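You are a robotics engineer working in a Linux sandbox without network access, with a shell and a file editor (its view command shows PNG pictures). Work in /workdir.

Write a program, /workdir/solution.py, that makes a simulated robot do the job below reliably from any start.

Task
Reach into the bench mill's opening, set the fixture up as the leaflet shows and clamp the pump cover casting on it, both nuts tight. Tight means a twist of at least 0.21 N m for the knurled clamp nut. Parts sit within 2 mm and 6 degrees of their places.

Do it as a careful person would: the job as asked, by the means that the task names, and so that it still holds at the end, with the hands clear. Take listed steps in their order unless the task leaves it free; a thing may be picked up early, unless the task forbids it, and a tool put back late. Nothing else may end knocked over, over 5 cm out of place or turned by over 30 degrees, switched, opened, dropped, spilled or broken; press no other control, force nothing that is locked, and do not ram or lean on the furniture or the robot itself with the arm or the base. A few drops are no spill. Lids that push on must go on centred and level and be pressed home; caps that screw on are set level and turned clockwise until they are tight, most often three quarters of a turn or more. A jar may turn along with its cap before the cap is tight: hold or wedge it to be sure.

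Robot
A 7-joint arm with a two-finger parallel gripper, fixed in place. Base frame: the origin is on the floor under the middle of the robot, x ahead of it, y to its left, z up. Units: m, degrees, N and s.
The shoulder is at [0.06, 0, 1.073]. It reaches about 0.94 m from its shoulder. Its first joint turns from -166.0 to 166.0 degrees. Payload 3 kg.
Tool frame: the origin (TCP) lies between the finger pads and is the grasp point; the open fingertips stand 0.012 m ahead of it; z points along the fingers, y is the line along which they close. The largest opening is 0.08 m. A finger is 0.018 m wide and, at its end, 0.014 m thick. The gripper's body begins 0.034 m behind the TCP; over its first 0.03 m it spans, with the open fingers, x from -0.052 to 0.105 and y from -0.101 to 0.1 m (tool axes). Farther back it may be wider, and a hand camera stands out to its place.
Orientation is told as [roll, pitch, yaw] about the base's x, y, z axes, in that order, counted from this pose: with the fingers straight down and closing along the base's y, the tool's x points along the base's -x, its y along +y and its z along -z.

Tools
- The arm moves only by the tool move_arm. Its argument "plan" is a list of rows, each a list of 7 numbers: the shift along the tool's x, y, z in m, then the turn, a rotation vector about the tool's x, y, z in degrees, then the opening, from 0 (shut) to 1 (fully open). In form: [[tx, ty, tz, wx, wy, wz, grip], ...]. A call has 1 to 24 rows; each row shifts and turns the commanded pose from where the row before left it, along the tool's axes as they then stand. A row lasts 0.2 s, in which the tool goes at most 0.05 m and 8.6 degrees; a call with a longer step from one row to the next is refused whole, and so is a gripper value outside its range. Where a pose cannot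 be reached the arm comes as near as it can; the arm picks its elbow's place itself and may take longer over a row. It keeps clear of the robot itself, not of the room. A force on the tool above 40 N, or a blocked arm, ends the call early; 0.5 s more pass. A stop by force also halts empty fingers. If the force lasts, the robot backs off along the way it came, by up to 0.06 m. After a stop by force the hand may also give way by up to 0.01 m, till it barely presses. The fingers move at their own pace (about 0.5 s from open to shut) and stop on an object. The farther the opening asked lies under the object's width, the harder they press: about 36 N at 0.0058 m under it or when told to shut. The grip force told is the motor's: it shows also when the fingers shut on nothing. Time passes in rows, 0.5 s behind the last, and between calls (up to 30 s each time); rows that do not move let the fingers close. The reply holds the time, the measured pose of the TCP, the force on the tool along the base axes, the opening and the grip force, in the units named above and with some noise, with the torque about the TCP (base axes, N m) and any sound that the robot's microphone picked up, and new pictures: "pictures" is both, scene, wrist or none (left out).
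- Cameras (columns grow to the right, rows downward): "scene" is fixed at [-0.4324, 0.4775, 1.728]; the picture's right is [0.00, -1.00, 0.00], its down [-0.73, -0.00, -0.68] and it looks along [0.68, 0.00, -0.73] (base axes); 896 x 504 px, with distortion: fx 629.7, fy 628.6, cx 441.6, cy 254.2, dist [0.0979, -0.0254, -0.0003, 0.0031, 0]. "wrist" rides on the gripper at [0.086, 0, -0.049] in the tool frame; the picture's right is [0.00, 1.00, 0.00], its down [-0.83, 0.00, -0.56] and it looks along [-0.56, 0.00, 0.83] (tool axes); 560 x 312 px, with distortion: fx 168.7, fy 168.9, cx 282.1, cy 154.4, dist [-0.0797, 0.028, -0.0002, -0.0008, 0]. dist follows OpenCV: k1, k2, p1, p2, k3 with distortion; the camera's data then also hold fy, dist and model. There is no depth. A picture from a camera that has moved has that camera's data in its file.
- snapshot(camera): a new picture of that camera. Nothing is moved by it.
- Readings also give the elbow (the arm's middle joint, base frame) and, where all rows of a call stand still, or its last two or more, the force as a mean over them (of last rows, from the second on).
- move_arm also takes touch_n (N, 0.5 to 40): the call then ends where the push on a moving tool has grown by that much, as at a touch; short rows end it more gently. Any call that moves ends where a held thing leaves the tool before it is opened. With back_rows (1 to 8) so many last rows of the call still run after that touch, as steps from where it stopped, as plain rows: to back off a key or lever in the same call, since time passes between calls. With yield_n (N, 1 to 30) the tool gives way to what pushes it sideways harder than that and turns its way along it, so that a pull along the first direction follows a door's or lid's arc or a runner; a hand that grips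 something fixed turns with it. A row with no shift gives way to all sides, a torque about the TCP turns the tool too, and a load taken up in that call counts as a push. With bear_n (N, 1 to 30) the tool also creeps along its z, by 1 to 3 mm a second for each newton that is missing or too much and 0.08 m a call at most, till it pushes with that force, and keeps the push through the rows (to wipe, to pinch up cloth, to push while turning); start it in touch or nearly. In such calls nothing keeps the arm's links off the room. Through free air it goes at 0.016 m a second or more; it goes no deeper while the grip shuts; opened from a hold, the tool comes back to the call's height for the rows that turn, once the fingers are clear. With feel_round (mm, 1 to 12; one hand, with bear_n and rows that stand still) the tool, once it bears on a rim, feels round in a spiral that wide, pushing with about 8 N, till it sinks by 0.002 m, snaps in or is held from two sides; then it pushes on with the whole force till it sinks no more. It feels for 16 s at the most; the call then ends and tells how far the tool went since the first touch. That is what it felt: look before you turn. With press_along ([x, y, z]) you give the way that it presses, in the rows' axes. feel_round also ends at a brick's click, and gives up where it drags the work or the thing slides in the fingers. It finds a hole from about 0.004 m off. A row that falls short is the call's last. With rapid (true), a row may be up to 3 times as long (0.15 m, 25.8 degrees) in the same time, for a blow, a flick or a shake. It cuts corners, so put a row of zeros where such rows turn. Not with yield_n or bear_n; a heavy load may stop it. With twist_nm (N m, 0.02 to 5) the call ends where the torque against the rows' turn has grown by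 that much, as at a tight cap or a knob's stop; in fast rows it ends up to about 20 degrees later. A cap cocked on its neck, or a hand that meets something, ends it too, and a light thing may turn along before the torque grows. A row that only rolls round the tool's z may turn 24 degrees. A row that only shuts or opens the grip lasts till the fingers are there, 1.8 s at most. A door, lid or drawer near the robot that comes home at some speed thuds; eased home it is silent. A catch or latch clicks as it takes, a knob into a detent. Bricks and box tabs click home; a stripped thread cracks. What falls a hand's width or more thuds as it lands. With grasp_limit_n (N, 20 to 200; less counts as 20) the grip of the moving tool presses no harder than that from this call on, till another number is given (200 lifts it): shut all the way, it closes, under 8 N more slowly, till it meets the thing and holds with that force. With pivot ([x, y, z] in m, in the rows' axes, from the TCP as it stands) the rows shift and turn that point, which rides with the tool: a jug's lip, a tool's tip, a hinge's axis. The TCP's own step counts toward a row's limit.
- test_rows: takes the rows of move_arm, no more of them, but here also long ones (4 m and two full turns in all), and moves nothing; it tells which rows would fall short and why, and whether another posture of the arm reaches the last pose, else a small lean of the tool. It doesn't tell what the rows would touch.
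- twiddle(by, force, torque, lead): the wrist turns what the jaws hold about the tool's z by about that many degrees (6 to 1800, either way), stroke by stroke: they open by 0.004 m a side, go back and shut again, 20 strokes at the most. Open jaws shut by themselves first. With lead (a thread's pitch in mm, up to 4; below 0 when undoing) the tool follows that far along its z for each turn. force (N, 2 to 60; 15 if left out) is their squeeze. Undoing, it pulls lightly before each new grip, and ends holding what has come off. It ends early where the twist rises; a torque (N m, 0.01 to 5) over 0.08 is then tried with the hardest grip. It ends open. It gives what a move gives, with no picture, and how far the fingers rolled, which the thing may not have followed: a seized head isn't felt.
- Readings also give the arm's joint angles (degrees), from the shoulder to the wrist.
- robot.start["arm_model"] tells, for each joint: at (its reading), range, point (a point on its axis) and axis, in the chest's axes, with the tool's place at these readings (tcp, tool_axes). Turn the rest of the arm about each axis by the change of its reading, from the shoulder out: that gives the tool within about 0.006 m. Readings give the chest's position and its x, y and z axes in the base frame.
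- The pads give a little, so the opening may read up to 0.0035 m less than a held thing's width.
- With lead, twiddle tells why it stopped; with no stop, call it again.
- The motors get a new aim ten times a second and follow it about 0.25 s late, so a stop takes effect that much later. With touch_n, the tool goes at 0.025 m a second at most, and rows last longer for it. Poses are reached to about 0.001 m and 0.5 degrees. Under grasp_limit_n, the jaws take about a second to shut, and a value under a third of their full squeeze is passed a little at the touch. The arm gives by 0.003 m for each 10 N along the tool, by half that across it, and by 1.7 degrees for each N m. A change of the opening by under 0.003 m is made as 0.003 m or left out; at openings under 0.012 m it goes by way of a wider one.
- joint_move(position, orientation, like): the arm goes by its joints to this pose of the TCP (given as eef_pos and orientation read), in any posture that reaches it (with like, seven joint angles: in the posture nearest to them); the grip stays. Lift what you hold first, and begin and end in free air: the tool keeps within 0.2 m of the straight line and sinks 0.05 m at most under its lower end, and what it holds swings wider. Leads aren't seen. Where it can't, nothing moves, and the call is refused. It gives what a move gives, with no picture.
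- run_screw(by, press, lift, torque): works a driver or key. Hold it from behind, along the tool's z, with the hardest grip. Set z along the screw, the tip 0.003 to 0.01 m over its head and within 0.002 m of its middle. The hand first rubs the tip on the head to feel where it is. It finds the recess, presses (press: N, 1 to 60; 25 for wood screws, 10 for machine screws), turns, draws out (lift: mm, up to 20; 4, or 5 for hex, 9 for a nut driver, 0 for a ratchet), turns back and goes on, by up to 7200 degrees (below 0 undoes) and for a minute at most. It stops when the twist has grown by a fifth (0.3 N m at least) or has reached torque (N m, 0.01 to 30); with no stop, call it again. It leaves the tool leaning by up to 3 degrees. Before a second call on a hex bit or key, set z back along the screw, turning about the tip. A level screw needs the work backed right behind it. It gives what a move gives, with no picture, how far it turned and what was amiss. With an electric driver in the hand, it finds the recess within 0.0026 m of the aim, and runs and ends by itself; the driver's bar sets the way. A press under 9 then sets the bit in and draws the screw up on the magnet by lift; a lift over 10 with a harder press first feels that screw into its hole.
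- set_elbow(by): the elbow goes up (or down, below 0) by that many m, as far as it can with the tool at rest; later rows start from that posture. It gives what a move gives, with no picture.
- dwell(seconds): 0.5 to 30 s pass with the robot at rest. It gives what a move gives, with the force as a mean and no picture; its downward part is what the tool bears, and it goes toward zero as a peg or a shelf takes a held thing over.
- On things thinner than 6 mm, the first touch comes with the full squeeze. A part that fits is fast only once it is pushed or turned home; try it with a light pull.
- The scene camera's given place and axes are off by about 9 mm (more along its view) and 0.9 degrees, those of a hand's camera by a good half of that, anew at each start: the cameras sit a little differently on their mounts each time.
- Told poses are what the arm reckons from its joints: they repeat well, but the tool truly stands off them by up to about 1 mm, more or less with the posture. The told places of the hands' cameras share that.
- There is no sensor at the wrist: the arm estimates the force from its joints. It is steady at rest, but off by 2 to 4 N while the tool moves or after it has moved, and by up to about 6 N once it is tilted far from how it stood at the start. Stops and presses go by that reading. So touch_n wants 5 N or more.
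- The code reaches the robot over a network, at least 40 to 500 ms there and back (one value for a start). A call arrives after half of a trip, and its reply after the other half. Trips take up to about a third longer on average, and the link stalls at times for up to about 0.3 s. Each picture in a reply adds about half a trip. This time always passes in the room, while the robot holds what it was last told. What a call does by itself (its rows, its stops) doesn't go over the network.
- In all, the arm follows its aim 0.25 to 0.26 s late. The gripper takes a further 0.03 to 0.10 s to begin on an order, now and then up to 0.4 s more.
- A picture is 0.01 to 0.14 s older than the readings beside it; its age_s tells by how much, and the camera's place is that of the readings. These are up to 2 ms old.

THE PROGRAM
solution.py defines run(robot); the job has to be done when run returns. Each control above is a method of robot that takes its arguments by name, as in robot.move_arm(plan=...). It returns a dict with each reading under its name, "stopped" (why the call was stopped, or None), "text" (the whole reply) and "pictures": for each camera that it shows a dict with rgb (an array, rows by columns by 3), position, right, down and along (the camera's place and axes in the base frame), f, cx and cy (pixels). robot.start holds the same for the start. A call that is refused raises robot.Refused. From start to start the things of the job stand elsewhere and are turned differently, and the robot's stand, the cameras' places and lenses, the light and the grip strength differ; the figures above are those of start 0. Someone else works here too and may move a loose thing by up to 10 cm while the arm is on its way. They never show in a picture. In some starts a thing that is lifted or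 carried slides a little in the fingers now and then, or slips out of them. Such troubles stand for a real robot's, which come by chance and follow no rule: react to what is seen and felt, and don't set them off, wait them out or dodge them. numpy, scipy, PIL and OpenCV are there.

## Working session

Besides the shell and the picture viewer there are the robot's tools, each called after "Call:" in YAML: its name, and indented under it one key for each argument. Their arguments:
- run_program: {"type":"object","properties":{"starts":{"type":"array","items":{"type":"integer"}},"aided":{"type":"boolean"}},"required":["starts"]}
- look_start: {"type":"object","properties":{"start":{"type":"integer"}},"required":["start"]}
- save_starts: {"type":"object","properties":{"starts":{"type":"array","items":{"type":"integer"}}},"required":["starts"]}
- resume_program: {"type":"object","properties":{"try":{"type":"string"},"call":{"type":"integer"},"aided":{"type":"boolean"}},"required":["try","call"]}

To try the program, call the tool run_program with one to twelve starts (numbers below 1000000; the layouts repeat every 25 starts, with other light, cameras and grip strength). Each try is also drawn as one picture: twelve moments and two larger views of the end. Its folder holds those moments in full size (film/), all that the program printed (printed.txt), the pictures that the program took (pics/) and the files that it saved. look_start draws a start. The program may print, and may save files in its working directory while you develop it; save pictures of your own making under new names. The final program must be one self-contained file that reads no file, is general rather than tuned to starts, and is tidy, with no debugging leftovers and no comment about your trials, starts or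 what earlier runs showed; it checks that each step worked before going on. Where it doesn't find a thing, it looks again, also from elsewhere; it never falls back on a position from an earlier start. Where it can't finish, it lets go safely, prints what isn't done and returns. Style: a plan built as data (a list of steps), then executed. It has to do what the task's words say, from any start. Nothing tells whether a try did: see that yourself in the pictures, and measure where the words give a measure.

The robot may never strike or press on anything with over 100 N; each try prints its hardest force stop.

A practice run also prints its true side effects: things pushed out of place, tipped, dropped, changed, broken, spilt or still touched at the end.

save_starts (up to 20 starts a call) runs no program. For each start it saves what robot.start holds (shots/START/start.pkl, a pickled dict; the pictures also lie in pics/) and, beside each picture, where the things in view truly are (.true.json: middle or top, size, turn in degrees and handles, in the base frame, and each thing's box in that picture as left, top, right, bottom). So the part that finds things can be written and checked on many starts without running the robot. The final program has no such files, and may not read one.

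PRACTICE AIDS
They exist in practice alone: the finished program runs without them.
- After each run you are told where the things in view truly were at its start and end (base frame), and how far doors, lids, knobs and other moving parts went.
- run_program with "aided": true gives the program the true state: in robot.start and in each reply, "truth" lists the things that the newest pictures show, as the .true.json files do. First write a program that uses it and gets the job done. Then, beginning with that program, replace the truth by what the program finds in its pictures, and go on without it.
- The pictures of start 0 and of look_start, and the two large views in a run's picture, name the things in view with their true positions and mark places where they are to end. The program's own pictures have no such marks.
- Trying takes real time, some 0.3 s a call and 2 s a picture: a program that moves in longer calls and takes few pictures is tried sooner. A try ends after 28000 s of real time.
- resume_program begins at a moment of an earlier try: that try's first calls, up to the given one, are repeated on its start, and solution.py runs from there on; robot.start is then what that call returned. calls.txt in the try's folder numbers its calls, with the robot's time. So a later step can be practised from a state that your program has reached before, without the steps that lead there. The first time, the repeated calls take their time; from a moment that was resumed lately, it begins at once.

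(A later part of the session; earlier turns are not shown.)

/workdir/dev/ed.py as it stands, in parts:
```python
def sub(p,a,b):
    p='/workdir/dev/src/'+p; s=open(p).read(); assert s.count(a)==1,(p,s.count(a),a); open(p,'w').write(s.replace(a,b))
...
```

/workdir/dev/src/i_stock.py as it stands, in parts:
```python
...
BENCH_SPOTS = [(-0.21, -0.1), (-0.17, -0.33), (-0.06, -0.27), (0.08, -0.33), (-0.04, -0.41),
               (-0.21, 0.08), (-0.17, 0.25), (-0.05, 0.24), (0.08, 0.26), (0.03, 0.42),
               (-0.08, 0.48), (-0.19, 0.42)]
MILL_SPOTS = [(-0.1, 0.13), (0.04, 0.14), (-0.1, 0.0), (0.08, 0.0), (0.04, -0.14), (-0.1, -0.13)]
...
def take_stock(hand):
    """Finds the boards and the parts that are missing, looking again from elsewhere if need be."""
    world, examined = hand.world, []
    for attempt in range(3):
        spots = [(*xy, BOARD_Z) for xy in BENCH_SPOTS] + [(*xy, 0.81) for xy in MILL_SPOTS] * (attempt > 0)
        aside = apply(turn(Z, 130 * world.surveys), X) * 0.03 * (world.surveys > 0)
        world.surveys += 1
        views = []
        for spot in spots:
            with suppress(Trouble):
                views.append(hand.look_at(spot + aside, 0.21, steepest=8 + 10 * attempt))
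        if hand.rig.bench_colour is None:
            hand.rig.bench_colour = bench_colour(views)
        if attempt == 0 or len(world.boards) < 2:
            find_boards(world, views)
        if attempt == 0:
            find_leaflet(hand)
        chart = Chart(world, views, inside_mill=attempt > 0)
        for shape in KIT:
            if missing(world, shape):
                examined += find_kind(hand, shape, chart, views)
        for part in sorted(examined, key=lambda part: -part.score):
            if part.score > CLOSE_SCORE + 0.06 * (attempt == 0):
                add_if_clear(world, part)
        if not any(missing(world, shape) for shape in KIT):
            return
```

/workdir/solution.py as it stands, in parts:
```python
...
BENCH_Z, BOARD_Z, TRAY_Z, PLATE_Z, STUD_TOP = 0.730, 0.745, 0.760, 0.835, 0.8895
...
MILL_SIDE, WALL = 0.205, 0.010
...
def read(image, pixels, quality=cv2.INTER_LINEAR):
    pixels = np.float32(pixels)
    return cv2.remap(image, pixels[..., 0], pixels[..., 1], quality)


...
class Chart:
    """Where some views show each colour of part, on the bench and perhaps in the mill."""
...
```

```bash
cd /workdir/dev; cat src/e_world.py; cat ed.py; cat build.py
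```

```text
# ---------------------------------------------------------------- what is in the way

def hull_planes(corners):
    """Rows (normal, offset) of a convex solid, negative inside."""
    return np.unique(ConvexHull(corners).equations.round(7), axis=0)


class Solids:
    """Convex solids, each given by its planes."""

    def __init__(self, solids):
        self.each = list(solids)
        self.planes = np.vstack(self.each).astype(np.float32)
        self.firsts = np.cumsum([0] + [len(planes) for planes in self.each[:-1]])

    def heights(self, points):
        return self.planes[:, :3] @ np.float32(points).reshape(-1, 3).T + self.planes[:, 3:]

    def largest(self, values):
        return np.array([v.max(0) for v in np.split(values, self.firsts[1:])])

    def distance(self, points):
        """From points to the nearest solid; negative inside."""
        flat = np.reshape(points, (-1, 3))
        batches = np.array_split(flat, len(flat) // 5000 + 1)
        return np.hstack([self.largest(self.heights(b)).min(0) for b in batches]).reshape(np.shape(points)[:-1])

    def hide(self, eye, points):
        """For each point, whether the straight line to it from the eye cuts a solid."""
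        near, far = self.heights(eye) + 0.0002, self.heights(points) + 0.0002
        crossing = near / np.where(near == far, 1e-9, near - far)
        enters = np.where(near > 0, np.where(far < 0, crossing, 2), 0)
        leaves = np.where((near <= 0) & (far > 0), crossing, 1)
        return (self.largest(enters) < -self.largest(-leaves)).any(0)


def moved_planes(planes, pose):
    return planes @ inverse(pose)


def box_corners(xs, ys, zs):
    return np.array([(x, y, z) for x in xs for y in ys for z in zs])


def box_edges(centre, half, step):
    corners = box_corners((-1, 1), (-1, 1), (-1, 1))
    pairs = [(a, b) for a in corners for b in corners if (b - a).sum() == 2 == abs(b - a).sum()]
    return np.vstack([along_path([centre + a * half, centre + b * half], step) for a, b in pairs])


def hand_boxes(opening):
    """The gripper as boxes (pose, half sizes) in the tool frame; the finger pads come first."""
    g = opening / 2
    spans = [((-0.009, 0.009), (s * g, s * (g + 0.0145)), (-0.007, FINGERTIP)) for s in (1, -1)]
    spans += [((-0.0105, 0.0105), (s * (g + a), s * (g + b)), zs) for s in (1, -1) for a, b, zs in
              [(0.009, 0.021, (-0.015, -0.006)), (0.012, 0.0265, (-0.036, -0.015))]]
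    spans += [((-0.021, 0.021), (-0.101, 0.101), (-0.055, -0.034)),
              ((-0.027, 0.027), (-0.104, 0.104), (-0.080, -0.055)),
              ((-0.032, 0.032), (-0.104, 0.104), (-0.115, -0.080)),
              ((-0.053, -0.020), (-0.018, 0.018), (-0.093, -0.0435)),
              ((-0.042, 0.042), (-0.090, 0.090), (-0.155, -0.115)),
              ((0.030, 0.075), (-0.007, 0.007), (-0.112, -0.080))]
    boxes = [(shift(np.mean(s, 1)), np.abs(np.diff(s)[:, 0]) / 2) for s in spans]
    return boxes + [(shift(0.099, 0, -0.074) @ turn(Y, -34), np.array([0.0135, 0.016, 0.016]))]


@lru_cache(maxsize=None)
def hand_points(opening):
    return np.unique(np.vstack([apply(pose, box_edges(0, half, 0.03))
                                for pose, half in hand_boxes(opening)]).round(5), axis=0)


class World:
    """The furniture as convex solids, the boards, and the parts as last seen.

    Mirages are matches of parts that turned out not to be there when the fingers closed.
    Snags are tool poses that the hand could not get to.
    """

    def __init__(self):
        self.boards = []
        self.leaflets = [shift(LEAFLET_CORNER) @ turn(Z, LEAFLET_HEADING)]
        self.parts = []
        self.mirages = []
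        self.snags = []
        self.surveys = 0
        self.last_loss = np.full(3, np.inf)
        solids = [box_corners((BENCH_FRONT - 0.04, 0.6), (-1.5, 0.9), (0.6, BENCH_Z)),
                  box_corners((0.5, 0.6), (-1.5, 1.5), (0.0, 2.0)),
                  box_corners((0.185, 0.5), (-0.41, -0.235), (BENCH_Z, 0.765))]
        self.fixed = [hull_planes(corners) for corners in solids + self.mill_solids()]
        rims = [along_path([(x, s * y, z) for x, z in WALL_PROFILE[:5]], 0.006)
                for s in (1, -1) for y in (MILL_SIDE, MILL_SIDE - WALL)]
        rims += [along_path([(xs[0], y, zs[1]), (xs[0], -y, zs[1]), (xs[1], -y, zs[1]), (xs[1], y, zs[1])],
                            0.006, closed=True) for xs, y, zs in MILL_BLOCKS if xs[1] < 0.1]
        rims += [circle(0.004, z, 6, xy) for xy in STUDS for z in np.arange(STUD_TOP, PLATE_Z, -0.006)]
        self.rims = np.vstack(rims)
        self.rebuild()

    @staticmethod
    def mill_solids():
        sides = (-MILL_SIDE, MILL_SIDE)
        solids = [box_corners(xs, (-y, y), zs) for xs, y, zs in MILL_BLOCKS]
        solids.append(box_corners((0.17, 0.5), sides, (0.93, 1.6)))
        solids += [np.vstack([circle(0.004, z, 6, xy) for z in (PLATE_Z, STUD_TOP)]) for xy in STUDS]
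        for s in (1, -1):
            for edge in (WALL_PROFILE[:3], WALL_PROFILE[2:5]):
                outline = edge + [(0.5, edge[-1][1]), (0.5, BENCH_Z), (edge[0][0], BENCH_Z)]
                solids.append(np.array([(x, s * y, z) for x, z in outline
                                        for y in (MILL_SIDE, MILL_SIDE - WALL)]))
        return solids

    def rebuild(self):
        """Takes in the present poses of the boards and the leaflet."""
        faces = [apply(pose, LEAFLET_FACE - (0.004, 0.002, 0)) for pose in self.leaflets]
        stands = [hull_planes(np.vstack([face, face[[0, 3]] + 2 * (face[1] - face[0]) * (1, 1, 0)]))
                  for face in faces]
        self.solids = Solids(self.fixed + stands + [board.planes()[0] for board in self.boards])
        self.pegs = [apply(board.pose, peg) for board in self.boards if board.shape is LEFT_BOARD
                     for peg in WASHER_PEGS]
        self.sockets = [np.r_[xy, PLATE_Z] for xy in PAD_HOLES + PIN_HOLES + POST_HOLES]
        self.sockets += [hole for board in self.boards for hole in apply(board.pose, board.shape.holes[:, :3])]
        self.edges = np.vstack([self.rims] + [board.points() for board in self.boards]
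                               + [peg + circle(0.004, 0.004, 6) for peg in self.pegs]
                               + [along_path(face[:2], 0.006) for face in faces])

    def distance(self, points):
        return self.solids.distance(points)

    def floor_under(self, points):
        """Height of the level surface under each point."""
        x, y = np.moveaxis(np.asarray(points)[..., :2], -1, 0)
        z = np.full(x.shape, BENCH_Z)
        for board in self.boards:
            z[board.distance(np.stack([x, y, np.full(x.shape, BOARD_Z - 0.005)], -1)) < 0] = BOARD_Z
        for xs, half_width, (_, height) in MILL_BLOCKS:
            z[(x > xs[0]) & (x < xs[1]) & (np.abs(y) < half_width)] = height
        return z

    def sockets_near(self, point, radius):
        return [mouth for mouth in self.sockets if np.linalg.norm((mouth - point)[:2]) < radius]

    def cloud(self, without=()):
        return np.vstack([self.edges] + [p.points() for p in self.parts if p not in without])

    def hand_room(self, poses, opening, without=(), reach=0.03):
        """For each tool pose, the gripper's distance from everything, capped at reach."""
        poses = np.asarray(poses).reshape(-1, 4, 4)
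        own = hand_points(round(opening, 3))
        room = self.distance(own @ poses[:, :3, :3].swapaxes(1, 2) + poses[:, None, :3, 3]).min(1)
        room = np.minimum(room, reach)
        cloud = self.cloud(without)
        for k in np.flatnonzero(room > 0):
            room[k] = min(room[k], hand_distance(apply(inverse(poses[k]), cloud), opening, reach))
        return room

    def part_room(self, part, poses, without=()):
        """For each pose of a part, its distance from the furniture and the other parts."""
        poses = np.asarray(poses).reshape(-1, 4, 4)
        points = part.shape.points @ poses[:, :3, :3].swapaxes(1, 2) + poses[:, None, :3, 3]
        others = cKDTree(self.cloud((part, *without))).query(points, distance_upper_bound=0.05)[0]
        return np.minimum(self.distance(points), others - 0.002).min(1)


@lru_cache(maxsize=None)
def stacked_hand_boxes(opening):
    poses, halves = zip(*hand_boxes(opening))
    return np.array([inverse(p) for p in poses]), np.array(halves)[:, None]


def hand_distance(points, opening, reach):
    """Least distance from points in the tool frame to the gripper."""
    near = points[box_distance(points, (0.034, 0, -0.072), (0.088, 0.104, 0.084)) < reach]
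    if not len(near):
        return reach
    frames, halves = stacked_hand_boxes(round(opening, 3))
    local = near @ frames[:, :3, :3].swapaxes(1, 2) + frames[:, None, :3, 3]
    return min(reach, box_distance(local, 0, halves).min())


def sub(p,a,b):
    p='/workdir/dev/src/'+p; s=open(p).read(); assert s.count(a)==1,(p,s.count(a),a); open(p,'w').write(s.replace(a,b))
def span(p,a,b,new):
    """replace from the start of a up to the start of b (None: to the end)"""
    p='/workdir/dev/src/'+p; s=open(p).read(); i=s.index(a); j=len(s) if b is None else s.index(b,i+1); open(p,'w').write(s[:i]+new+s[j:])
"""build.py [extras]: with extras a logging build, without them the final program"""
import glob,sys
src=''.join(open(f).read() for f in sorted(glob.glob('/workdir/dev/src/*.py')))
open('/workdir/dev/lib.py','w').write(src)
if sys.argv[1:]: out=src+''.join('\n'+open(f).read() for f in sys.argv[1:])
else: out=''.join(l for l in src.splitlines(True) if not l.lstrip().startswith('note('))
open('/workdir/solution.py','w').write(out.rstrip('\n')+'\n')
```

```bash
cd /workdir/dev; python - <<'E'
from ed import *
sub('i_stock.py','''        spots = [(*xy, BOARD_Z) for xy in BENCH_SPOTS] + [(*xy, 0.81) for xy in MILL_SPOTS] * (attempt > 0)
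''','''        inside_mill = bool(attempt > 0 or abs(world.last_loss[1]) < MILL_SIDE)
        spots = [(*xy, BOARD_Z) for xy in BENCH_SPOTS] + [(*xy, 0.81) for xy in MILL_SPOTS] * inside_mill
''')
sub('i_stock.py','Chart(world, views, inside_mill=attempt > 0)','Chart(world, views, inside_mill)')
E
python build.py; python lint.py | grep -v shadows; grep -n "note(" ../solution.py; python -c "import ast;ast.parse(open('/workdir/solution.py').read())"; wc -l ../solution.py
```

```text
lines 2258 long [] trailing []
unused globals ['run']
unused methods ['run']
unused attrs set()
[]
2257 ../solution.py
```

Call:
run_program:
  starts: [204]

```text
start 204: the program ran to its end; ended at 1560 s after 530 calls; force stops 0; side effects: none; picture: runs/036_start204/film.png
truly, at the start (base frame, m): brass rest pad middle [0.529, -0.138, 0.742], turned -38.0 degrees; brass rest pad middle [0.298, 0.015, 0.742], turned 84.0 degrees; brass rest pad middle [0.307, -0.087, 0.742], turned -170.0 degrees; locating pin middle [0.474, 0.092, 0.75], turned -26.0 degrees; heel post middle [0.326, -0.377, 0.75], turned 10.0 degrees; strap clamp middle [0.408, -0.7, 0.751], turned -155.0 degrees; thick washer middle [0.363, -0.01, 0.755], turned 0.0 degrees; locating pin middle [0.526, 0.057, 0.75], turned 174.0 degrees; heel post middle [0.407, 0.094, 0.75], turned -19.0 degrees; strap clamp middle [0.44, -0.609, 0.751], turned -17.0 degrees; thick washer middle [0.363, -0.07, 0.755], turned 0.0 degrees; pump cover casting middle [0.603, -0.654, 0.745], turned -63.0 degrees; knurled clamp nut middle [0.29, -0.738, 0.739], turned -1.0 degrees; knurled clamp nut middle [0.284, -0.423, 0.739], turned -2.0 degrees
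truly, at the end (base frame, m): locating pin middle [0.49, -0.324, 0.845], turned 11.0 degrees; heel post middle [0.526, -0.476, 0.845], turned 92.0 degrees; strap clamp middle [0.527, -0.273, 0.863], turned 90.0 degrees; thick washer middle [0.525, -0.446, 0.871], turned -91.0 degrees; locating pin middle [0.49, -0.396, 0.846], turned 159.0 degrees; heel post middle [0.526, -0.244, 0.845], turned -144.0 degrees; strap clamp middle [0.526, -0.447, 0.863], turned -89.0 degrees; thick washer middle [0.526, -0.275, 0.871], turned -156.0 degrees; pump cover casting middle [0.517, -0.36, 0.864], turned -90.0 degrees; knurled clamp nut middle [0.526, -0.446, 0.883], turned -69.0 degrees; knurled clamp nut middle [0.526, -0.274, 0.883], turned -45.0 degrees; parts board middle [0.384, -0.666, 0.737], turned -94.0 degrees; parts board middle [0.448, -0.04, 0.743], turned -90.0 degrees
The fixture is set up and the casting is clamped.
```

View /workdir/runs/036_start204/film.png

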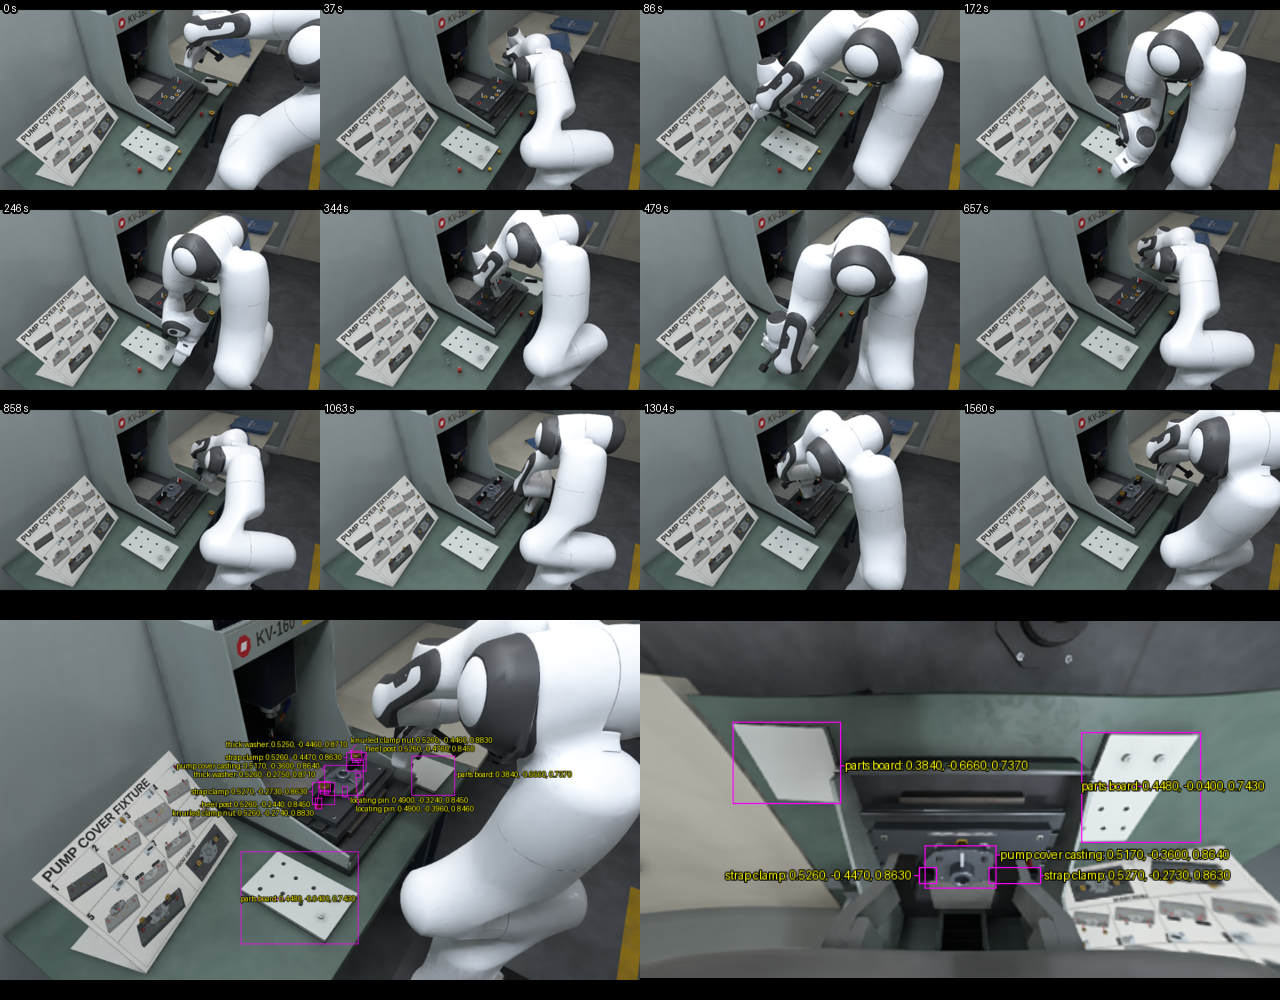

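```bash
cd /workdir; cp solution.py dev/final_036.py
```

```text
(no output)
```

Call:
run_program:
  starts: [205,206,207,208,209,210,211,212,213,214,215,216]

```text
start 205: the program ran to its end; ended at 1181 s after 521 calls; force stops 0; side effects: none; picture: runs/037_start205/film.png
truly, at the start (base frame, m): brass rest pad middle [0.463, 0.187, 0.742], turned 84.0 degrees; brass rest pad middle [0.513, 0.441, 0.746], turned -134.0 degrees; brass rest pad middle [0.45, 0.388, 0.742], turned -28.0 degrees; locating pin middle [0.556, 0.512, 0.75], turned -180.0 degrees; heel post middle [0.471, 0.065, 0.75], turned 117.0 degrees; strap clamp middle [0.464, -0.271, 0.751], turned 21.0 degrees; thick washer middle [0.513, 0.39, 0.755], turned 0.0 degrees; locating pin middle [0.645, 0.261, 0.75], turned 127.0 degrees; heel post middle [0.668, 0.504, 0.75], turned -167.0 degrees; strap clamp middle [0.475, 0.001, 0.736], turned -11.0 degrees; thick washer middle [0.513, 0.33, 0.755], turned 0.0 degrees; pump cover casting middle [0.731, -0.282, 0.745], turned 141.0 degrees; knurled clamp nut middle [0.473, -0.123, 0.739], turned 31.0 degrees
truly, at the end (base frame, m): brass rest pad middle [0.631, 0.04, 0.837], turned -93.0 degrees; locating pin middle [0.64, 0.076, 0.845], turned -143.0 degrees; heel post middle [0.676, 0.156, 0.845], turned -149.0 degrees; strap clamp middle [0.676, 0.127, 0.863], turned 90.0 degrees; thick washer middle [0.676, 0.126, 0.871], turned 87.0 degrees; locating pin middle [0.64, 0.004, 0.846], turned 95.0 degrees; strap clamp middle [0.676, -0.048, 0.863], turned -90.0 degrees; pump cover casting middle [0.666, 0.04, 0.864], turned -90.0 degrees; knurled clamp nut middle [0.676, -0.046, 0.883], turned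 -153.0 degrees; knurled clamp nut middle [0.676, 0.126, 0.883], turned -19.0 degrees; parts board middle [0.53, -0.289, 0.737], turned -91.0 degrees; parts board middle [0.598, 0.36, 0.743], turned -90.0 degrees
right heel post: the heel post left the fingers
The fixture is set up and the casting is clamped.

start 206: the program ran to its end; ended at 1334 s after 480 calls; force stops 0; side effects: none; picture: runs/037_start206/film.png
truly, at the start (base frame, m): brass rest pad middle [0.247, 0.369, 0.742], turned 55.0 degrees; brass rest pad middle [0.214, 0.602, 0.747], turned -50.0 degrees; brass rest pad middle [0.261, 0.294, 0.742], turned -160.0 degrees; locating pin middle [0.085, 0.593, 0.75], turned 155.0 degrees; heel post middle [0.095, 0.658, 0.75], turned -107.0 degrees; strap clamp middle [0.748, 0.047, 0.751], turned 172.0 degrees; thick washer middle [0.177, 0.49, 0.755], turned 46.0 degrees; locating pin middle [0.234, 0.719, 0.75], turned -98.0 degrees; heel post middle [0.144, 0.689, 0.75], turned 155.0 degrees; strap clamp middle [0.645, 0.112, 0.751], turned -71.0 degrees; thick washer middle [0.22, 0.448, 0.755], turned 46.0 degrees; pump cover casting middle [0.799, 0.202, 0.745], turned 22.0 degrees; knurled clamp nut middle [0.49, 0.104, 0.739], turned -56.0 degrees; knurled clamp nut middle [0.637, -0.084, 0.739], turned -64.0 degrees
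truly, at the end (base frame, m): locating pin middle [0.469, 0.365, 0.846], turned -179.0 degrees; heel post middle [0.439, 0.447, 0.845], turned -33.0 degrees; strap clamp middle [0.582, 0.304, 0.863], turned -45.0 degrees; thick washer middle [0.46, 0.426, 0.871], turned 130.0 degrees; locating pin middle [0.52, 0.314, 0.846], turned -25.0 degrees; heel post middle [0.602, 0.283, 0.845], turned -124.0 degrees; strap clamp middle [0.46, 0.426, 0.863], turned 135.0 degrees; thick washer middle [0.581, 0.304, 0.871], turned 51.0 degrees; pump cover casting middle [0.513, 0.358, 0.864], turned -45.0 degrees; knurled clamp nut middle [0.46, 0.426, 0.883], turned -145.0 degrees; knurled clamp nut middle [0.581, 0.304, 0.883], turned -110.0 degrees; parts board middle [0.257, 0.531, 0.743], turned -44.0 degrees; parts board middle [0.666, 0.044, 0.737], turned -48.0 degrees
The fixture is set up and the casting is clamped.

start 207: the program ran to its end; ended at 1506 s after 638 calls; force stops 0; side effects: none; picture: runs/037_start207/film.png
truly, at the start (base frame, m): brass rest pad middle [0.738, 0.422, 0.742], turned -116.0 degrees; brass rest pad middle [0.538, 0.439, 0.742], turned -165.0 degrees; brass rest pad middle [0.711, 0.209, 0.738], turned 3.0 degrees; locating pin middle [0.511, 0.106, 0.75], turned 70.0 degrees; heel post middle [0.495, 0.149, 0.75], turned 145.0 degrees; strap clamp middle [0.649, -0.274, 0.751], turned 140.0 degrees; thick washer middle [0.563, 0.34, 0.755], turned 0.0 degrees; locating pin middle [0.661, 0.226, 0.75], turned 44.0 degrees; heel post middle [0.504, 0.246, 0.75], turned -174.0 degrees; strap clamp middle [0.535, 0.026, 0.736], turned 59.0 degrees; thick washer middle [0.563, 0.28, 0.755], turned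 0.0 degrees; pump cover casting middle [0.767, -0.34, 0.745], turned -91.0 degrees; knurled clamp nut middle [0.553, -0.227, 0.739], turned 2.0 degrees; knurled clamp nut middle [0.852, -0.332, 0.739], turned -171.0 degrees
truly, at the end (base frame, m): locating pin middle [0.69, 0.026, 0.845], turned -69.0 degrees; heel post middle [0.726, 0.106, 0.845], turned -129.0 degrees; strap clamp middle [0.726, 0.077, 0.863], turned 91.0 degrees; thick washer middle [0.726, -0.096, 0.871], turned 89.0 degrees; locating pin middle [0.69, -0.046, 0.845], turned -37.0 degrees; heel post middle [0.726, -0.126, 0.845], turned -76.0 degrees; strap clamp middle [0.726, -0.096, 0.863], turned -90.0 degrees; thick washer middle [0.726, 0.076, 0.871], turned 21.0 degrees; pump cover casting middle [0.717, -0.01, 0.864], turned -90.0 degrees; knurled clamp nut middle [0.726, -0.096, 0.883], turned 27.0 degrees; knurled clamp nut middle [0.726, 0.076, 0.883], turned 150.0 degrees; parts board middle [0.593, -0.325, 0.737], turned -90.0 degrees; parts board middle [0.648, 0.31, 0.743], turned -90.0 degrees
right rest pad: the brass rest pad left the fingers
The fixture is set up and the casting is clamped.

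start 208: the program ran to its end; ended at 1310 s after 513 calls; force stops 0; side effects: none; picture: runs/037_start208/film.png
truly, at the start (base frame, m): brass rest pad middle [0.069, 0.83, 0.742], turned 75.0 degrees; brass rest pad middle [-0.002, 0.563, 0.742], turned -98.0 degrees; brass rest pad middle [0.055, 0.711, 0.742], turned 47.0 degrees; locating pin middle [0.209, 0.383, 0.75], turned -121.0 degrees; heel post middle [0.172, 0.397, 0.75], turned -118.0 degrees; thick washer middle [0.052, 0.603, 0.755], turned 45.0 degrees; locating pin middle [0.148, 0.79, 0.75], turned 55.0 degrees; heel post middle [0.054, 0.762, 0.75], turned -125.0 degrees; strap clamp middle [0.669, 0.126, 0.744], turned -57.0 degrees; thick washer middle [0.094, 0.561, 0.755], turned 45.0 degrees; pump cover casting middle [0.715, 0.281, 0.745], turned 141.0 degrees; knurled clamp nut middle [0.623, 0.087, 0.739], turned 112.0 degrees; knurled clamp nut middle [0.446, 0.098, 0.739], turned 81.0 degrees
truly, at the end (base frame, m): locating pin middle [0.363, 0.47, 0.846], turned 103.0 degrees; heel post middle [0.332, 0.553, 0.845], turned -42.0 degrees; strap clamp middle [0.476, 0.408, 0.863], turned -46.0 degrees; thick washer middle [0.353, 0.532, 0.871], turned 135.0 degrees; heel post middle [0.496, 0.389, 0.845], turned -10.0 degrees; strap clamp middle [0.353, 0.532, 0.863], turned 135.0 degrees; pump cover casting middle [0.407, 0.463, 0.864], turned -45.0 degrees; knurled clamp nut middle [0.354, 0.532, 0.883], turned 143.0 degrees; parts board middle [0.558, 0.16, 0.737], turned -33.0 degrees; parts board middle [0.133, 0.642, 0.743], turned -45.0 degrees
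The fixture is set up and the casting is clamped.

start 209: the program ran to its end; ended at 1589 s after 729 calls; force stops 0; side effects: none; picture: runs/037_start209/film.png
truly, at the start (base frame, m): brass rest pad middle [0.054, 0.721, 0.742], turned 147.0 degrees; brass rest pad middle [0.361, 0.72, 0.742], turned -26.0 degrees; brass rest pad middle [0.245, 0.399, 0.742], turned 107.0 degrees; locating pin middle [0.171, 0.506, 0.75], turned -164.0 degrees; heel post middle [0.108, 0.512, 0.75], turned -141.0 degrees; strap clamp middle [0.465, 0.178, 0.736], turned 64.0 degrees; thick washer middle [0.087, 0.638, 0.755], turned 45.0 degrees; locating pin middle [0.276, 0.359, 0.75], turned -141.0 degrees; heel post middle [0.284, 0.431, 0.75], turned -69.0 degrees; strap clamp middle [0.687, 0.169, 0.748], turned -36.0 degrees; thick washer middle [0.13, 0.596, 0.755], turned 45.0 degrees; pump cover casting middle [0.714, 0.278, 0.745], turned -45.0 degrees; knurled clamp nut middle [0.544, 0.104, 0.743], turned 135.0 degrees; knurled clamp nut middle [0.754, 0.368, 0.739], turned 10.0 degrees; parts board middle [0.585, 0.184, 0.737], turned -41.0 degrees
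truly, at the end (base frame, m): locating pin middle [0.45, 0.455, 0.845], turned 52.0 degrees; heel post middle [0.368, 0.588, 0.845], turned -32.0 degrees; strap clamp middle [0.511, 0.445, 0.863], turned -45.0 degrees; thick washer middle [0.511, 0.445, 0.871], turned 134.0 degrees; locating pin middle [0.399, 0.506, 0.845], turned -118.0 degrees; heel post middle [0.532, 0.424, 0.845], turned -32.0 degrees; strap clamp middle [0.389, 0.568, 0.863], turned 135.0 degrees; thick washer middle [0.389, 0.567, 0.871], turned 58.0 degrees; pump cover casting middle [0.443, 0.5, 0.864], turned -45.0 degrees; knurled clamp nut middle [0.511, 0.445, 0.883], turned 68.0 degrees; knurled clamp nut middle [0.389, 0.567, 0.883], turned 158.0 degrees; parts board middle [0.585, 0.184, 0.737], turned -41.0 degrees; parts board middle [0.168, 0.677, 0.743], turned -45.0 degrees
front rest pad: the brass rest pad is no longer where it was
right locating pin: the locating pin is no longer where it was
The fixture is set up and the casting is clamped.

start 210: the program ran to its end; ended at 1166 s after 485 calls; force stops 0; side effects: none; picture: runs/037_start210/film.png
truly, at the start (base frame, m): brass rest pad middle [0.308, 0.81, 0.742], turned 110.0 degrees; brass rest pad middle [0.138, 0.587, 0.742], turned 6.0 degrees; brass rest pad middle [0.268, 0.437, 0.742], turned -82.0 degrees; locating pin middle [0.162, 0.722, 0.75], turned -159.0 degrees; heel post middle [0.476, 0.646, 0.75], turned -29.0 degrees; strap clamp middle [0.531, 0.205, 0.736], turned 25.0 degrees; thick washer middle [0.228, 0.568, 0.755], turned 45.0 degrees; locating pin middle [0.398, 0.574, 0.75], turned 169.0 degrees; heel post middle [0.358, 0.38, 0.75], turned 13.0 degrees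; strap clamp middle [0.835, 0.081, 0.736], turned -34.0 degrees; thick washer middle [0.271, 0.525, 0.755], turned 45.0 degrees; knurled clamp nut middle [0.474, 0.252, 0.739], turned -173.0 degrees; knurled clamp nut middle [0.633, 0.156, 0.754], turned -146.0 degrees
truly, at the end (base frame, m): brass rest pad middle [0.555, 0.471, 0.837], turned 131.0 degrees; brass rest pad middle [0.559, 0.404, 0.837], turned -96.0 degrees; locating pin middle [0.54, 0.436, 0.845], turned -134.0 degrees; heel post middle [0.673, 0.353, 0.845], turned 121.0 degrees; strap clamp middle [0.53, 0.497, 0.863], turned 135.0 degrees; thick washer middle [0.651, 0.375, 0.871], turned 131.0 degrees; locating pin middle [0.591, 0.385, 0.845], turned 131.0 degrees; heel post middle [0.509, 0.518, 0.845], turned 99.0 degrees; strap clamp middle [0.653, 0.374, 0.863], turned -46.0 degrees; thick washer middle [0.531, 0.496, 0.871], turned 66.0 degrees; pump cover casting middle [0.584, 0.429, 0.864], turned -45.0 degrees; knurled clamp nut middle [0.53, 0.496, 0.883], turned -29.0 degrees; knurled clamp nut middle [0.652, 0.375, 0.883], turned -114.0 degrees; parts board middle [0.699, 0.121, 0.737], turned -50.0 degrees; parts board middle [0.31, 0.607, 0.743], turned -45.0 degrees
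The fixture is set up and the casting is clamped.

start 211: the program ran to its end; ended at 4378 s after 2290 calls; force stops 0; side effects: none; picture: runs/037_start211/film.png
truly, at the start (base frame, m): brass rest pad middle [0.093, 0.589, 0.742], turned 172.0 degrees; brass rest pad middle [0.328, 0.389, 0.742], turned 80.0 degrees; brass rest pad middle [0.097, 0.643, 0.742], turned -172.0 degrees; locating pin middle [0.238, 0.721, 0.75], turned 24.0 degrees; heel post middle [0.28, 0.368, 0.75], turned -91.0 degrees; strap clamp middle [0.703, -0.025, 0.751], turned 42.0 degrees; thick washer middle [0.189, 0.539, 0.755], turned 45.0 degrees; locating pin middle [0.22, 0.764, 0.75], turned -164.0 degrees; heel post middle [0.163, 0.499, 0.755], turned -35.0 degrees; strap clamp middle [0.665, 0.101, 0.751], turned -128.0 degrees; thick washer middle [0.231, 0.496, 0.755], turned 45.0 degrees; pump cover casting middle [0.79, 0.192, 0.745], turned -156.0 degrees; knurled clamp nut middle [0.499, 0.167, 0.739], turned -15.0 degrees; knurled clamp nut middle [0.559, 0.067, 0.739], turned -52.0 degrees
truly, at the end (base frame, m): locating pin middle [0.504, 0.4, 0.846], turned 38.0 degrees; heel post middle [0.474, 0.482, 0.845], turned 9.0 degrees; strap clamp middle [0.493, 0.462, 0.863], turned 135.0 degrees; thick washer middle [0.189, 0.539, 0.755], turned 45.0 degrees; locating pin middle [0.555, 0.349, 0.846], turned -84.0 degrees; heel post middle [0.638, 0.318, 0.845], turned 65.0 degrees; strap clamp middle [0.565, 0.207, 0.766], turned -30.0 degrees; thick washer middle [0.231, 0.496, 0.755], turned 45.0 degrees; pump cover casting middle [0.548, 0.393, 0.864], turned -45.0 degrees; knurled clamp nut middle [0.499, 0.167, 0.739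], turned -15.0 degrees; knurled clamp nut middle [0.559, 0.067, 0.739], turned -52.0 degrees; parts board middle [0.686, 0.051, 0.737], turned -45.0 degrees; parts board middle [0.27, 0.578, 0.743], turned -45.0 degrees
right strap clamp: the strap clamp left the fingers
right strap clamp: no loose strap clamp has been found
right strap clamp: no loose strap clamp has been found
right strap clamp: the strap clamp is no longer where it was
right strap clamp: no loose strap clamp has been found
right strap clamp: no loose strap clamp has been found
right strap clamp: no loose strap clamp has been found
right strap clamp: no loose strap clamp has been found
right strap clamp: the strap clamp is no longer where it was
right strap clamp: the strap clamp left the fingers
Stopped: the strap clamp left the fingers. Not done: right strap clamp, left washer, right washer, left nut on its stud, right nut on its stud, left nut tight, right nut tight.

start 212: the program ran to its end; ended at 1243 s after 555 calls; force stops 0; side effects: none; picture: runs/037_start212/film.png
truly, at the start (base frame, m): brass rest pad middle [0.27, 0.69, 0.747], turned 146.0 degrees; brass rest pad middle [0.028, 0.654, 0.742], turned -64.0 degrees; brass rest pad middle [0.313, 0.307, 0.742], turned 68.0 degrees; locating pin middle [0.073, 0.658, 0.75], turned 60.0 degrees; heel post middle [0.11, 0.633, 0.75], turned 93.0 degrees; strap clamp middle [0.562, 0.023, 0.751], turned -165.0 degrees; thick washer middle [0.122, 0.532, 0.755], turned 45.0 degrees; locating pin middle [0.31, 0.545, 0.75], turned -171.0 degrees; heel post middle [0.297, 0.598, 0.755], turned -156.0 degrees; strap clamp middle [0.666, -0.031, 0.736], turned -141.0 degrees; thick washer middle [0.165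, 0.49, 0.755], turned 45.0 degrees; pump cover casting middle [0.71, 0.196, 0.745], turned -148.0 degrees; knurled clamp nut middle [0.409, 0.153, 0.739], turned -61.0 degrees; knurled clamp nut middle [0.68, 0.064, 0.754], turned 160.0 degrees
truly, at the end (base frame, m): heel post middle [0.403, 0.482, 0.845], turned 142.0 degrees; strap clamp middle [0.546, 0.338, 0.863], turned -45.0 degrees; heel post middle [0.567, 0.318, 0.845], turned 7.0 degrees; strap clamp middle [0.424, 0.462, 0.863], turned 135.0 degrees; pump cover casting middle [0.479, 0.394, 0.864], turned -45.0 degrees; knurled clamp nut middle [0.424, 0.461, 0.883], turned 15.0 degrees; knurled clamp nut middle [0.546, 0.339, 0.883], turned 63.0 degrees; parts board middle [0.589, 0.063, 0.737], turned -46.0 degrees; parts board middle [0.203, 0.57, 0.743], turned -45.0 degrees
The fixture is set up and the casting is clamped.

start 213: the program ran to its end; ended at 1301 s after 539 calls; force stops 0; side effects: none; picture: runs/037_start213/film.png
truly, at the start (base frame, m): brass rest pad middle [0.708, 0.344, 0.742], turned -139.0 degrees; brass rest pad middle [0.482, 0.045, 0.742], turned -12.0 degrees; brass rest pad middle [0.468, 0.0, 0.742], turned 128.0 degrees; locating pin middle [0.659, 0.334, 0.75], turned -39.0 degrees; heel post middle [0.457, 0.101, 0.75], turned 142.0 degrees; thick washer middle [0.513, 0.24, 0.755], turned 0.0 degrees; locating pin middle [0.486, -0.087, 0.75], turned -134.0 degrees; heel post middle [0.452, -0.128, 0.75], turned -1.0 degrees; thick washer middle [0.513, 0.18, 0.755], turned 0.0 degrees; pump cover casting middle [0.758, -0.515, 0.745], turned 159.0 degrees; knurled clamp nut middle [0.473, -0.265, 0.739], turned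 -95.0 degrees; knurled clamp nut middle [0.446, -0.401, 0.742], turned 114.0 degrees
truly, at the end (base frame, m): brass rest pad middle [0.631, -0.11, 0.837], turned -135.0 degrees; locating pin middle [0.64, -0.073, 0.846], turned -9.0 degrees; heel post middle [0.676, 0.006, 0.845], turned -123.0 degrees; strap clamp middle [0.676, -0.022, 0.863], turned 90.0 degrees; thick washer middle [0.677, -0.024, 0.871], turned 89.0 degrees; locating pin middle [0.64, -0.145, 0.846], turned -54.0 degrees; heel post middle [0.676, -0.226, 0.845], turned 94.0 degrees; strap clamp middle [0.676, -0.198, 0.863], turned -90.0 degrees; thick washer middle [0.675, -0.196, 0.871], turned 21.0 degrees; pump cover casting middle [0.667, -0.109, 0.864], turned -90.0 degrees; knurled clamp nut middle [0.676, -0.024, 0.883], turned -167.0 degrees; knurled clamp nut middle [0.676, -0.196, 0.883], turned 4.0 degrees; parts board middle [0.542, -0.425, 0.737], turned -79.0 degrees; parts board middle [0.598, 0.21, 0.743], turned -90.0 degrees
The fixture is set up and the casting is clamped.

start 214: the program ran to its end; ended at 1455 s after 677 calls; force stops 0; side effects: none; picture: runs/037_start214/film.png
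truly, at the start (base frame, m): brass rest pad middle [0.673, 0.012, 0.742], turned 2.0 degrees; brass rest pad middle [0.544, -0.099, 0.742], turned -88.0 degrees; brass rest pad middle [0.594, -0.041, 0.742], turned 60.0 degrees; locating pin middle [0.843, -0.089, 0.75], turned -156.0 degrees; heel post middle [0.513, -0.125, 0.75], turned 152.0 degrees; strap clamp middle [0.159, -0.696, 0.744], turned -100.0 degrees; thick washer middle [0.66, -0.081, 0.755], turned -46.0 degrees; locating pin middle [0.739, -0.019, 0.75], turned -154.0 degrees; heel post middle [0.423, -0.243, 0.75], turned -138.0 degrees; strap clamp middle [0.244, -0.594, 0.751], turned -140.0 degrees; thick washer middle [0.617, -0.123, 0.755], turned -46.0 degrees; pump cover casting middle [0.339, -0.708, 0.745], turned 108.0 degrees; knurled clamp nut middle [0.105, -0.646, 0.739], turned -79.0 degrees; knurled clamp nut middle [0.195, -0.47, 0.739], turned 140.0 degrees
truly, at the end (base frame, m): locating pin middle [0.506, -0.398, 0.845], turned 9.0 degrees; heel post middle [0.588, -0.367, 0.845], turned -118.0 degrees; strap clamp middle [0.444, -0.511, 0.863], turned -135.0 degrees; thick washer middle [0.446, -0.51, 0.871], turned 43.0 degrees; locating pin middle [0.455, -0.449, 0.846], turned -78.0 degrees; heel post middle [0.424, -0.532, 0.845], turned 124.0 degrees; strap clamp middle [0.567, -0.388, 0.863], turned 45.0 degrees; pump cover casting middle [0.499, -0.442, 0.864], turned -136.0 degrees; knurled clamp nut middle [0.446, -0.51, 0.883], turned -102.0 degrees; knurled clamp nut middle [0.567, -0.389, 0.883], turned 62.0 degrees; parts board middle [0.206, -0.581, 0.737], turned -140.0 degrees; parts board middle [0.698, -0.163, 0.743], turned -136.0 degrees
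left heel post: the heel post left the fingers
left heel post: the heel post left the fingers
left strap clamp: the strap clamp left the fingers
The fixture is set up and the casting is clamped.

start 215: the program ran to its end; ended at 1348 s after 517 calls; force stops 0; side effects: none; picture: runs/037_start215/film.png
truly, at the start (base frame, m): brass rest pad middle [0.158, 0.455, 0.742], turned -53.0 degrees; brass rest pad middle [0.079, 0.468, 0.742], turned -131.0 degrees; brass rest pad middle [0.216, 0.39, 0.742], turned -48.0 degrees; locating pin middle [-0.004, 0.665, 0.75], turned -146.0 degrees; heel post middle [0.272, 0.73, 0.739], turned -45.0 degrees; strap clamp middle [0.469, 0.148, 0.749], turned 150.0 degrees; thick washer middle [0.087, 0.568, 0.755], turned 45.0 degrees; locating pin middle [0.281, 0.323, 0.75], turned -7.0 degrees; heel post middle [0.184, 0.366, 0.75], turned 175.0 degrees; strap clamp middle [0.589, 0.172, 0.751], turned 133.0 degrees; thick washer middle [0.13, 0.525, 0.755], turned 45.0 degrees; pump cover casting middle [0.703, 0.274, 0.745], turned -131.0 degrees; knurled clamp nut middle [0.601, 0.026, 0.739], turned -78.0 degrees; knurled clamp nut middle [0.365, 0.181, 0.739], turned 20.0 degrees; parts board middle [0.562, 0.121, 0.737], turned -48.0 degrees
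truly, at the end (base frame, m): locating pin middle [0.45, 0.386, 0.846], turned -73.0 degrees; heel post middle [0.532, 0.354, 0.845], turned 11.0 degrees; strap clamp middle [0.51, 0.374, 0.863], turned -45.0 degrees; thick washer middle [0.51, 0.374, 0.871], turned 141.0 degrees; locating pin middle [0.399, 0.436, 0.846], turned 22.0 degrees; heel post middle [0.368, 0.518, 0.845], turned -162.0 degrees; strap clamp middle [0.388, 0.497, 0.863], turned 135.0 degrees; thick washer middle [0.39, 0.496, 0.871], turned 66.0 degrees; pump cover casting middle [0.443, 0.43, 0.864], turned -45.0 degrees; knurled clamp nut middle [0.511, 0.375, 0.883], turned 102.0 degrees; knurled clamp nut middle [0.389, 0.496, 0.883], turned 159.0 degrees; parts board middle [0.562, 0.121, 0.737], turned -48.0 degrees; parts board middle [0.168, 0.607, 0.743], turned -45.0 degrees
The fixture is set up and the casting is clamped.

start 216: the program ran to its end; ended at 1392 s after 587 calls; force stops 0; side effects: none; picture: runs/037_start216/film.png
truly, at the start (base frame, m): brass rest pad middle [0.276, 0.614, 0.747], turned -30.0 degrees; brass rest pad middle [0.108, 0.66, 0.747], turned 2.0 degrees; brass rest pad middle [0.145, 0.738, 0.742], turned 135.0 degrees; locating pin middle [-0.002, 0.599, 0.75], turned -120.0 degrees; heel post middle [0.233, 0.549, 0.75], turned -145.0 degrees; thick washer middle [0.052, 0.532, 0.755], turned 45.0 degrees; locating pin middle [0.065, 0.677, 0.75], turned 164.0 degrees; heel post middle [0.056, 0.725, 0.75], turned 60.0 degrees; strap clamp middle [0.375, 0.156, 0.736], turned -92.0 degrees; thick washer middle [0.094, 0.49, 0.755], turned 45.0 degrees; pump cover casting middle [0.705, 0.176, 0.745], turned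 -138.0 degrees; knurled clamp nut middle [0.541, 0.136, 0.754], turned 96.0 degrees; knurled clamp nut middle [0.63, 0.006, 0.739], turned 157.0 degrees; parts board middle [0.133, 0.571, 0.743], turned -45.0 degrees
truly, at the end (base frame, m): brass rest pad middle [0.383, 0.369, 0.837], turned 12.0 degrees; locating pin middle [0.414, 0.35, 0.846], turned -34.0 degrees; heel post middle [0.496, 0.318, 0.845], turned 0.0 degrees; strap clamp middle [0.476, 0.339, 0.863], turned -45.0 degrees; thick washer middle [0.354, 0.462, 0.871], turned 134.0 degrees; locating pin middle [0.364, 0.401, 0.846], turned -124.0 degrees; heel post middle [0.332, 0.483, 0.845], turned 167.0 degrees; strap clamp middle [0.353, 0.463, 0.863], turned 134.0 degrees; thick washer middle [0.475, 0.339, 0.871], turned 66.0 degrees; pump cover casting middle [0.408, 0.394, 0.864], turned -46.0 degrees; knurled clamp nut middle [0.354, 0.461, 0.883], turned -65.0 degrees; knurled clamp nut middle [0.475, 0.339, 0.883], turned -23.0 degrees; parts board middle [0.532, 0.074, 0.737], turned -45.0 degrees; parts board middle [0.133, 0.571, 0.743], turned -45.0 degrees
front rest pad: the brass rest pad does not lie as it did
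left locating pin: the locating pin has turned in the fingers
The fixture is set up and the casting is clamped.
```

```bash
cd /workdir; ls runs/037_start211; ls runs/037_start211/pics | wc -l; ls runs/037_start211/film; grep -n "left the\|leaves\|thud" runs/037_start211/calls.txt | head; head -5 runs/037_start211/calls.txt
```

```text
calls.txt
film
film.png
pics
printed.txt
solution.py
1550
00_0s.png
01_93s.png
02_206s.png
03_411s.png
04_806s.png
05_1115s.png
06_1374s.png
07_1913s.png
08_2657s.png
09_3265s.png
10_3821s.png
11_4378s.png
1 2.1 s joint_move
2 2.2 s snapshot
3 4.9 s joint_move
4 5.0 s snapshot
5 7.6 s joint_move
```

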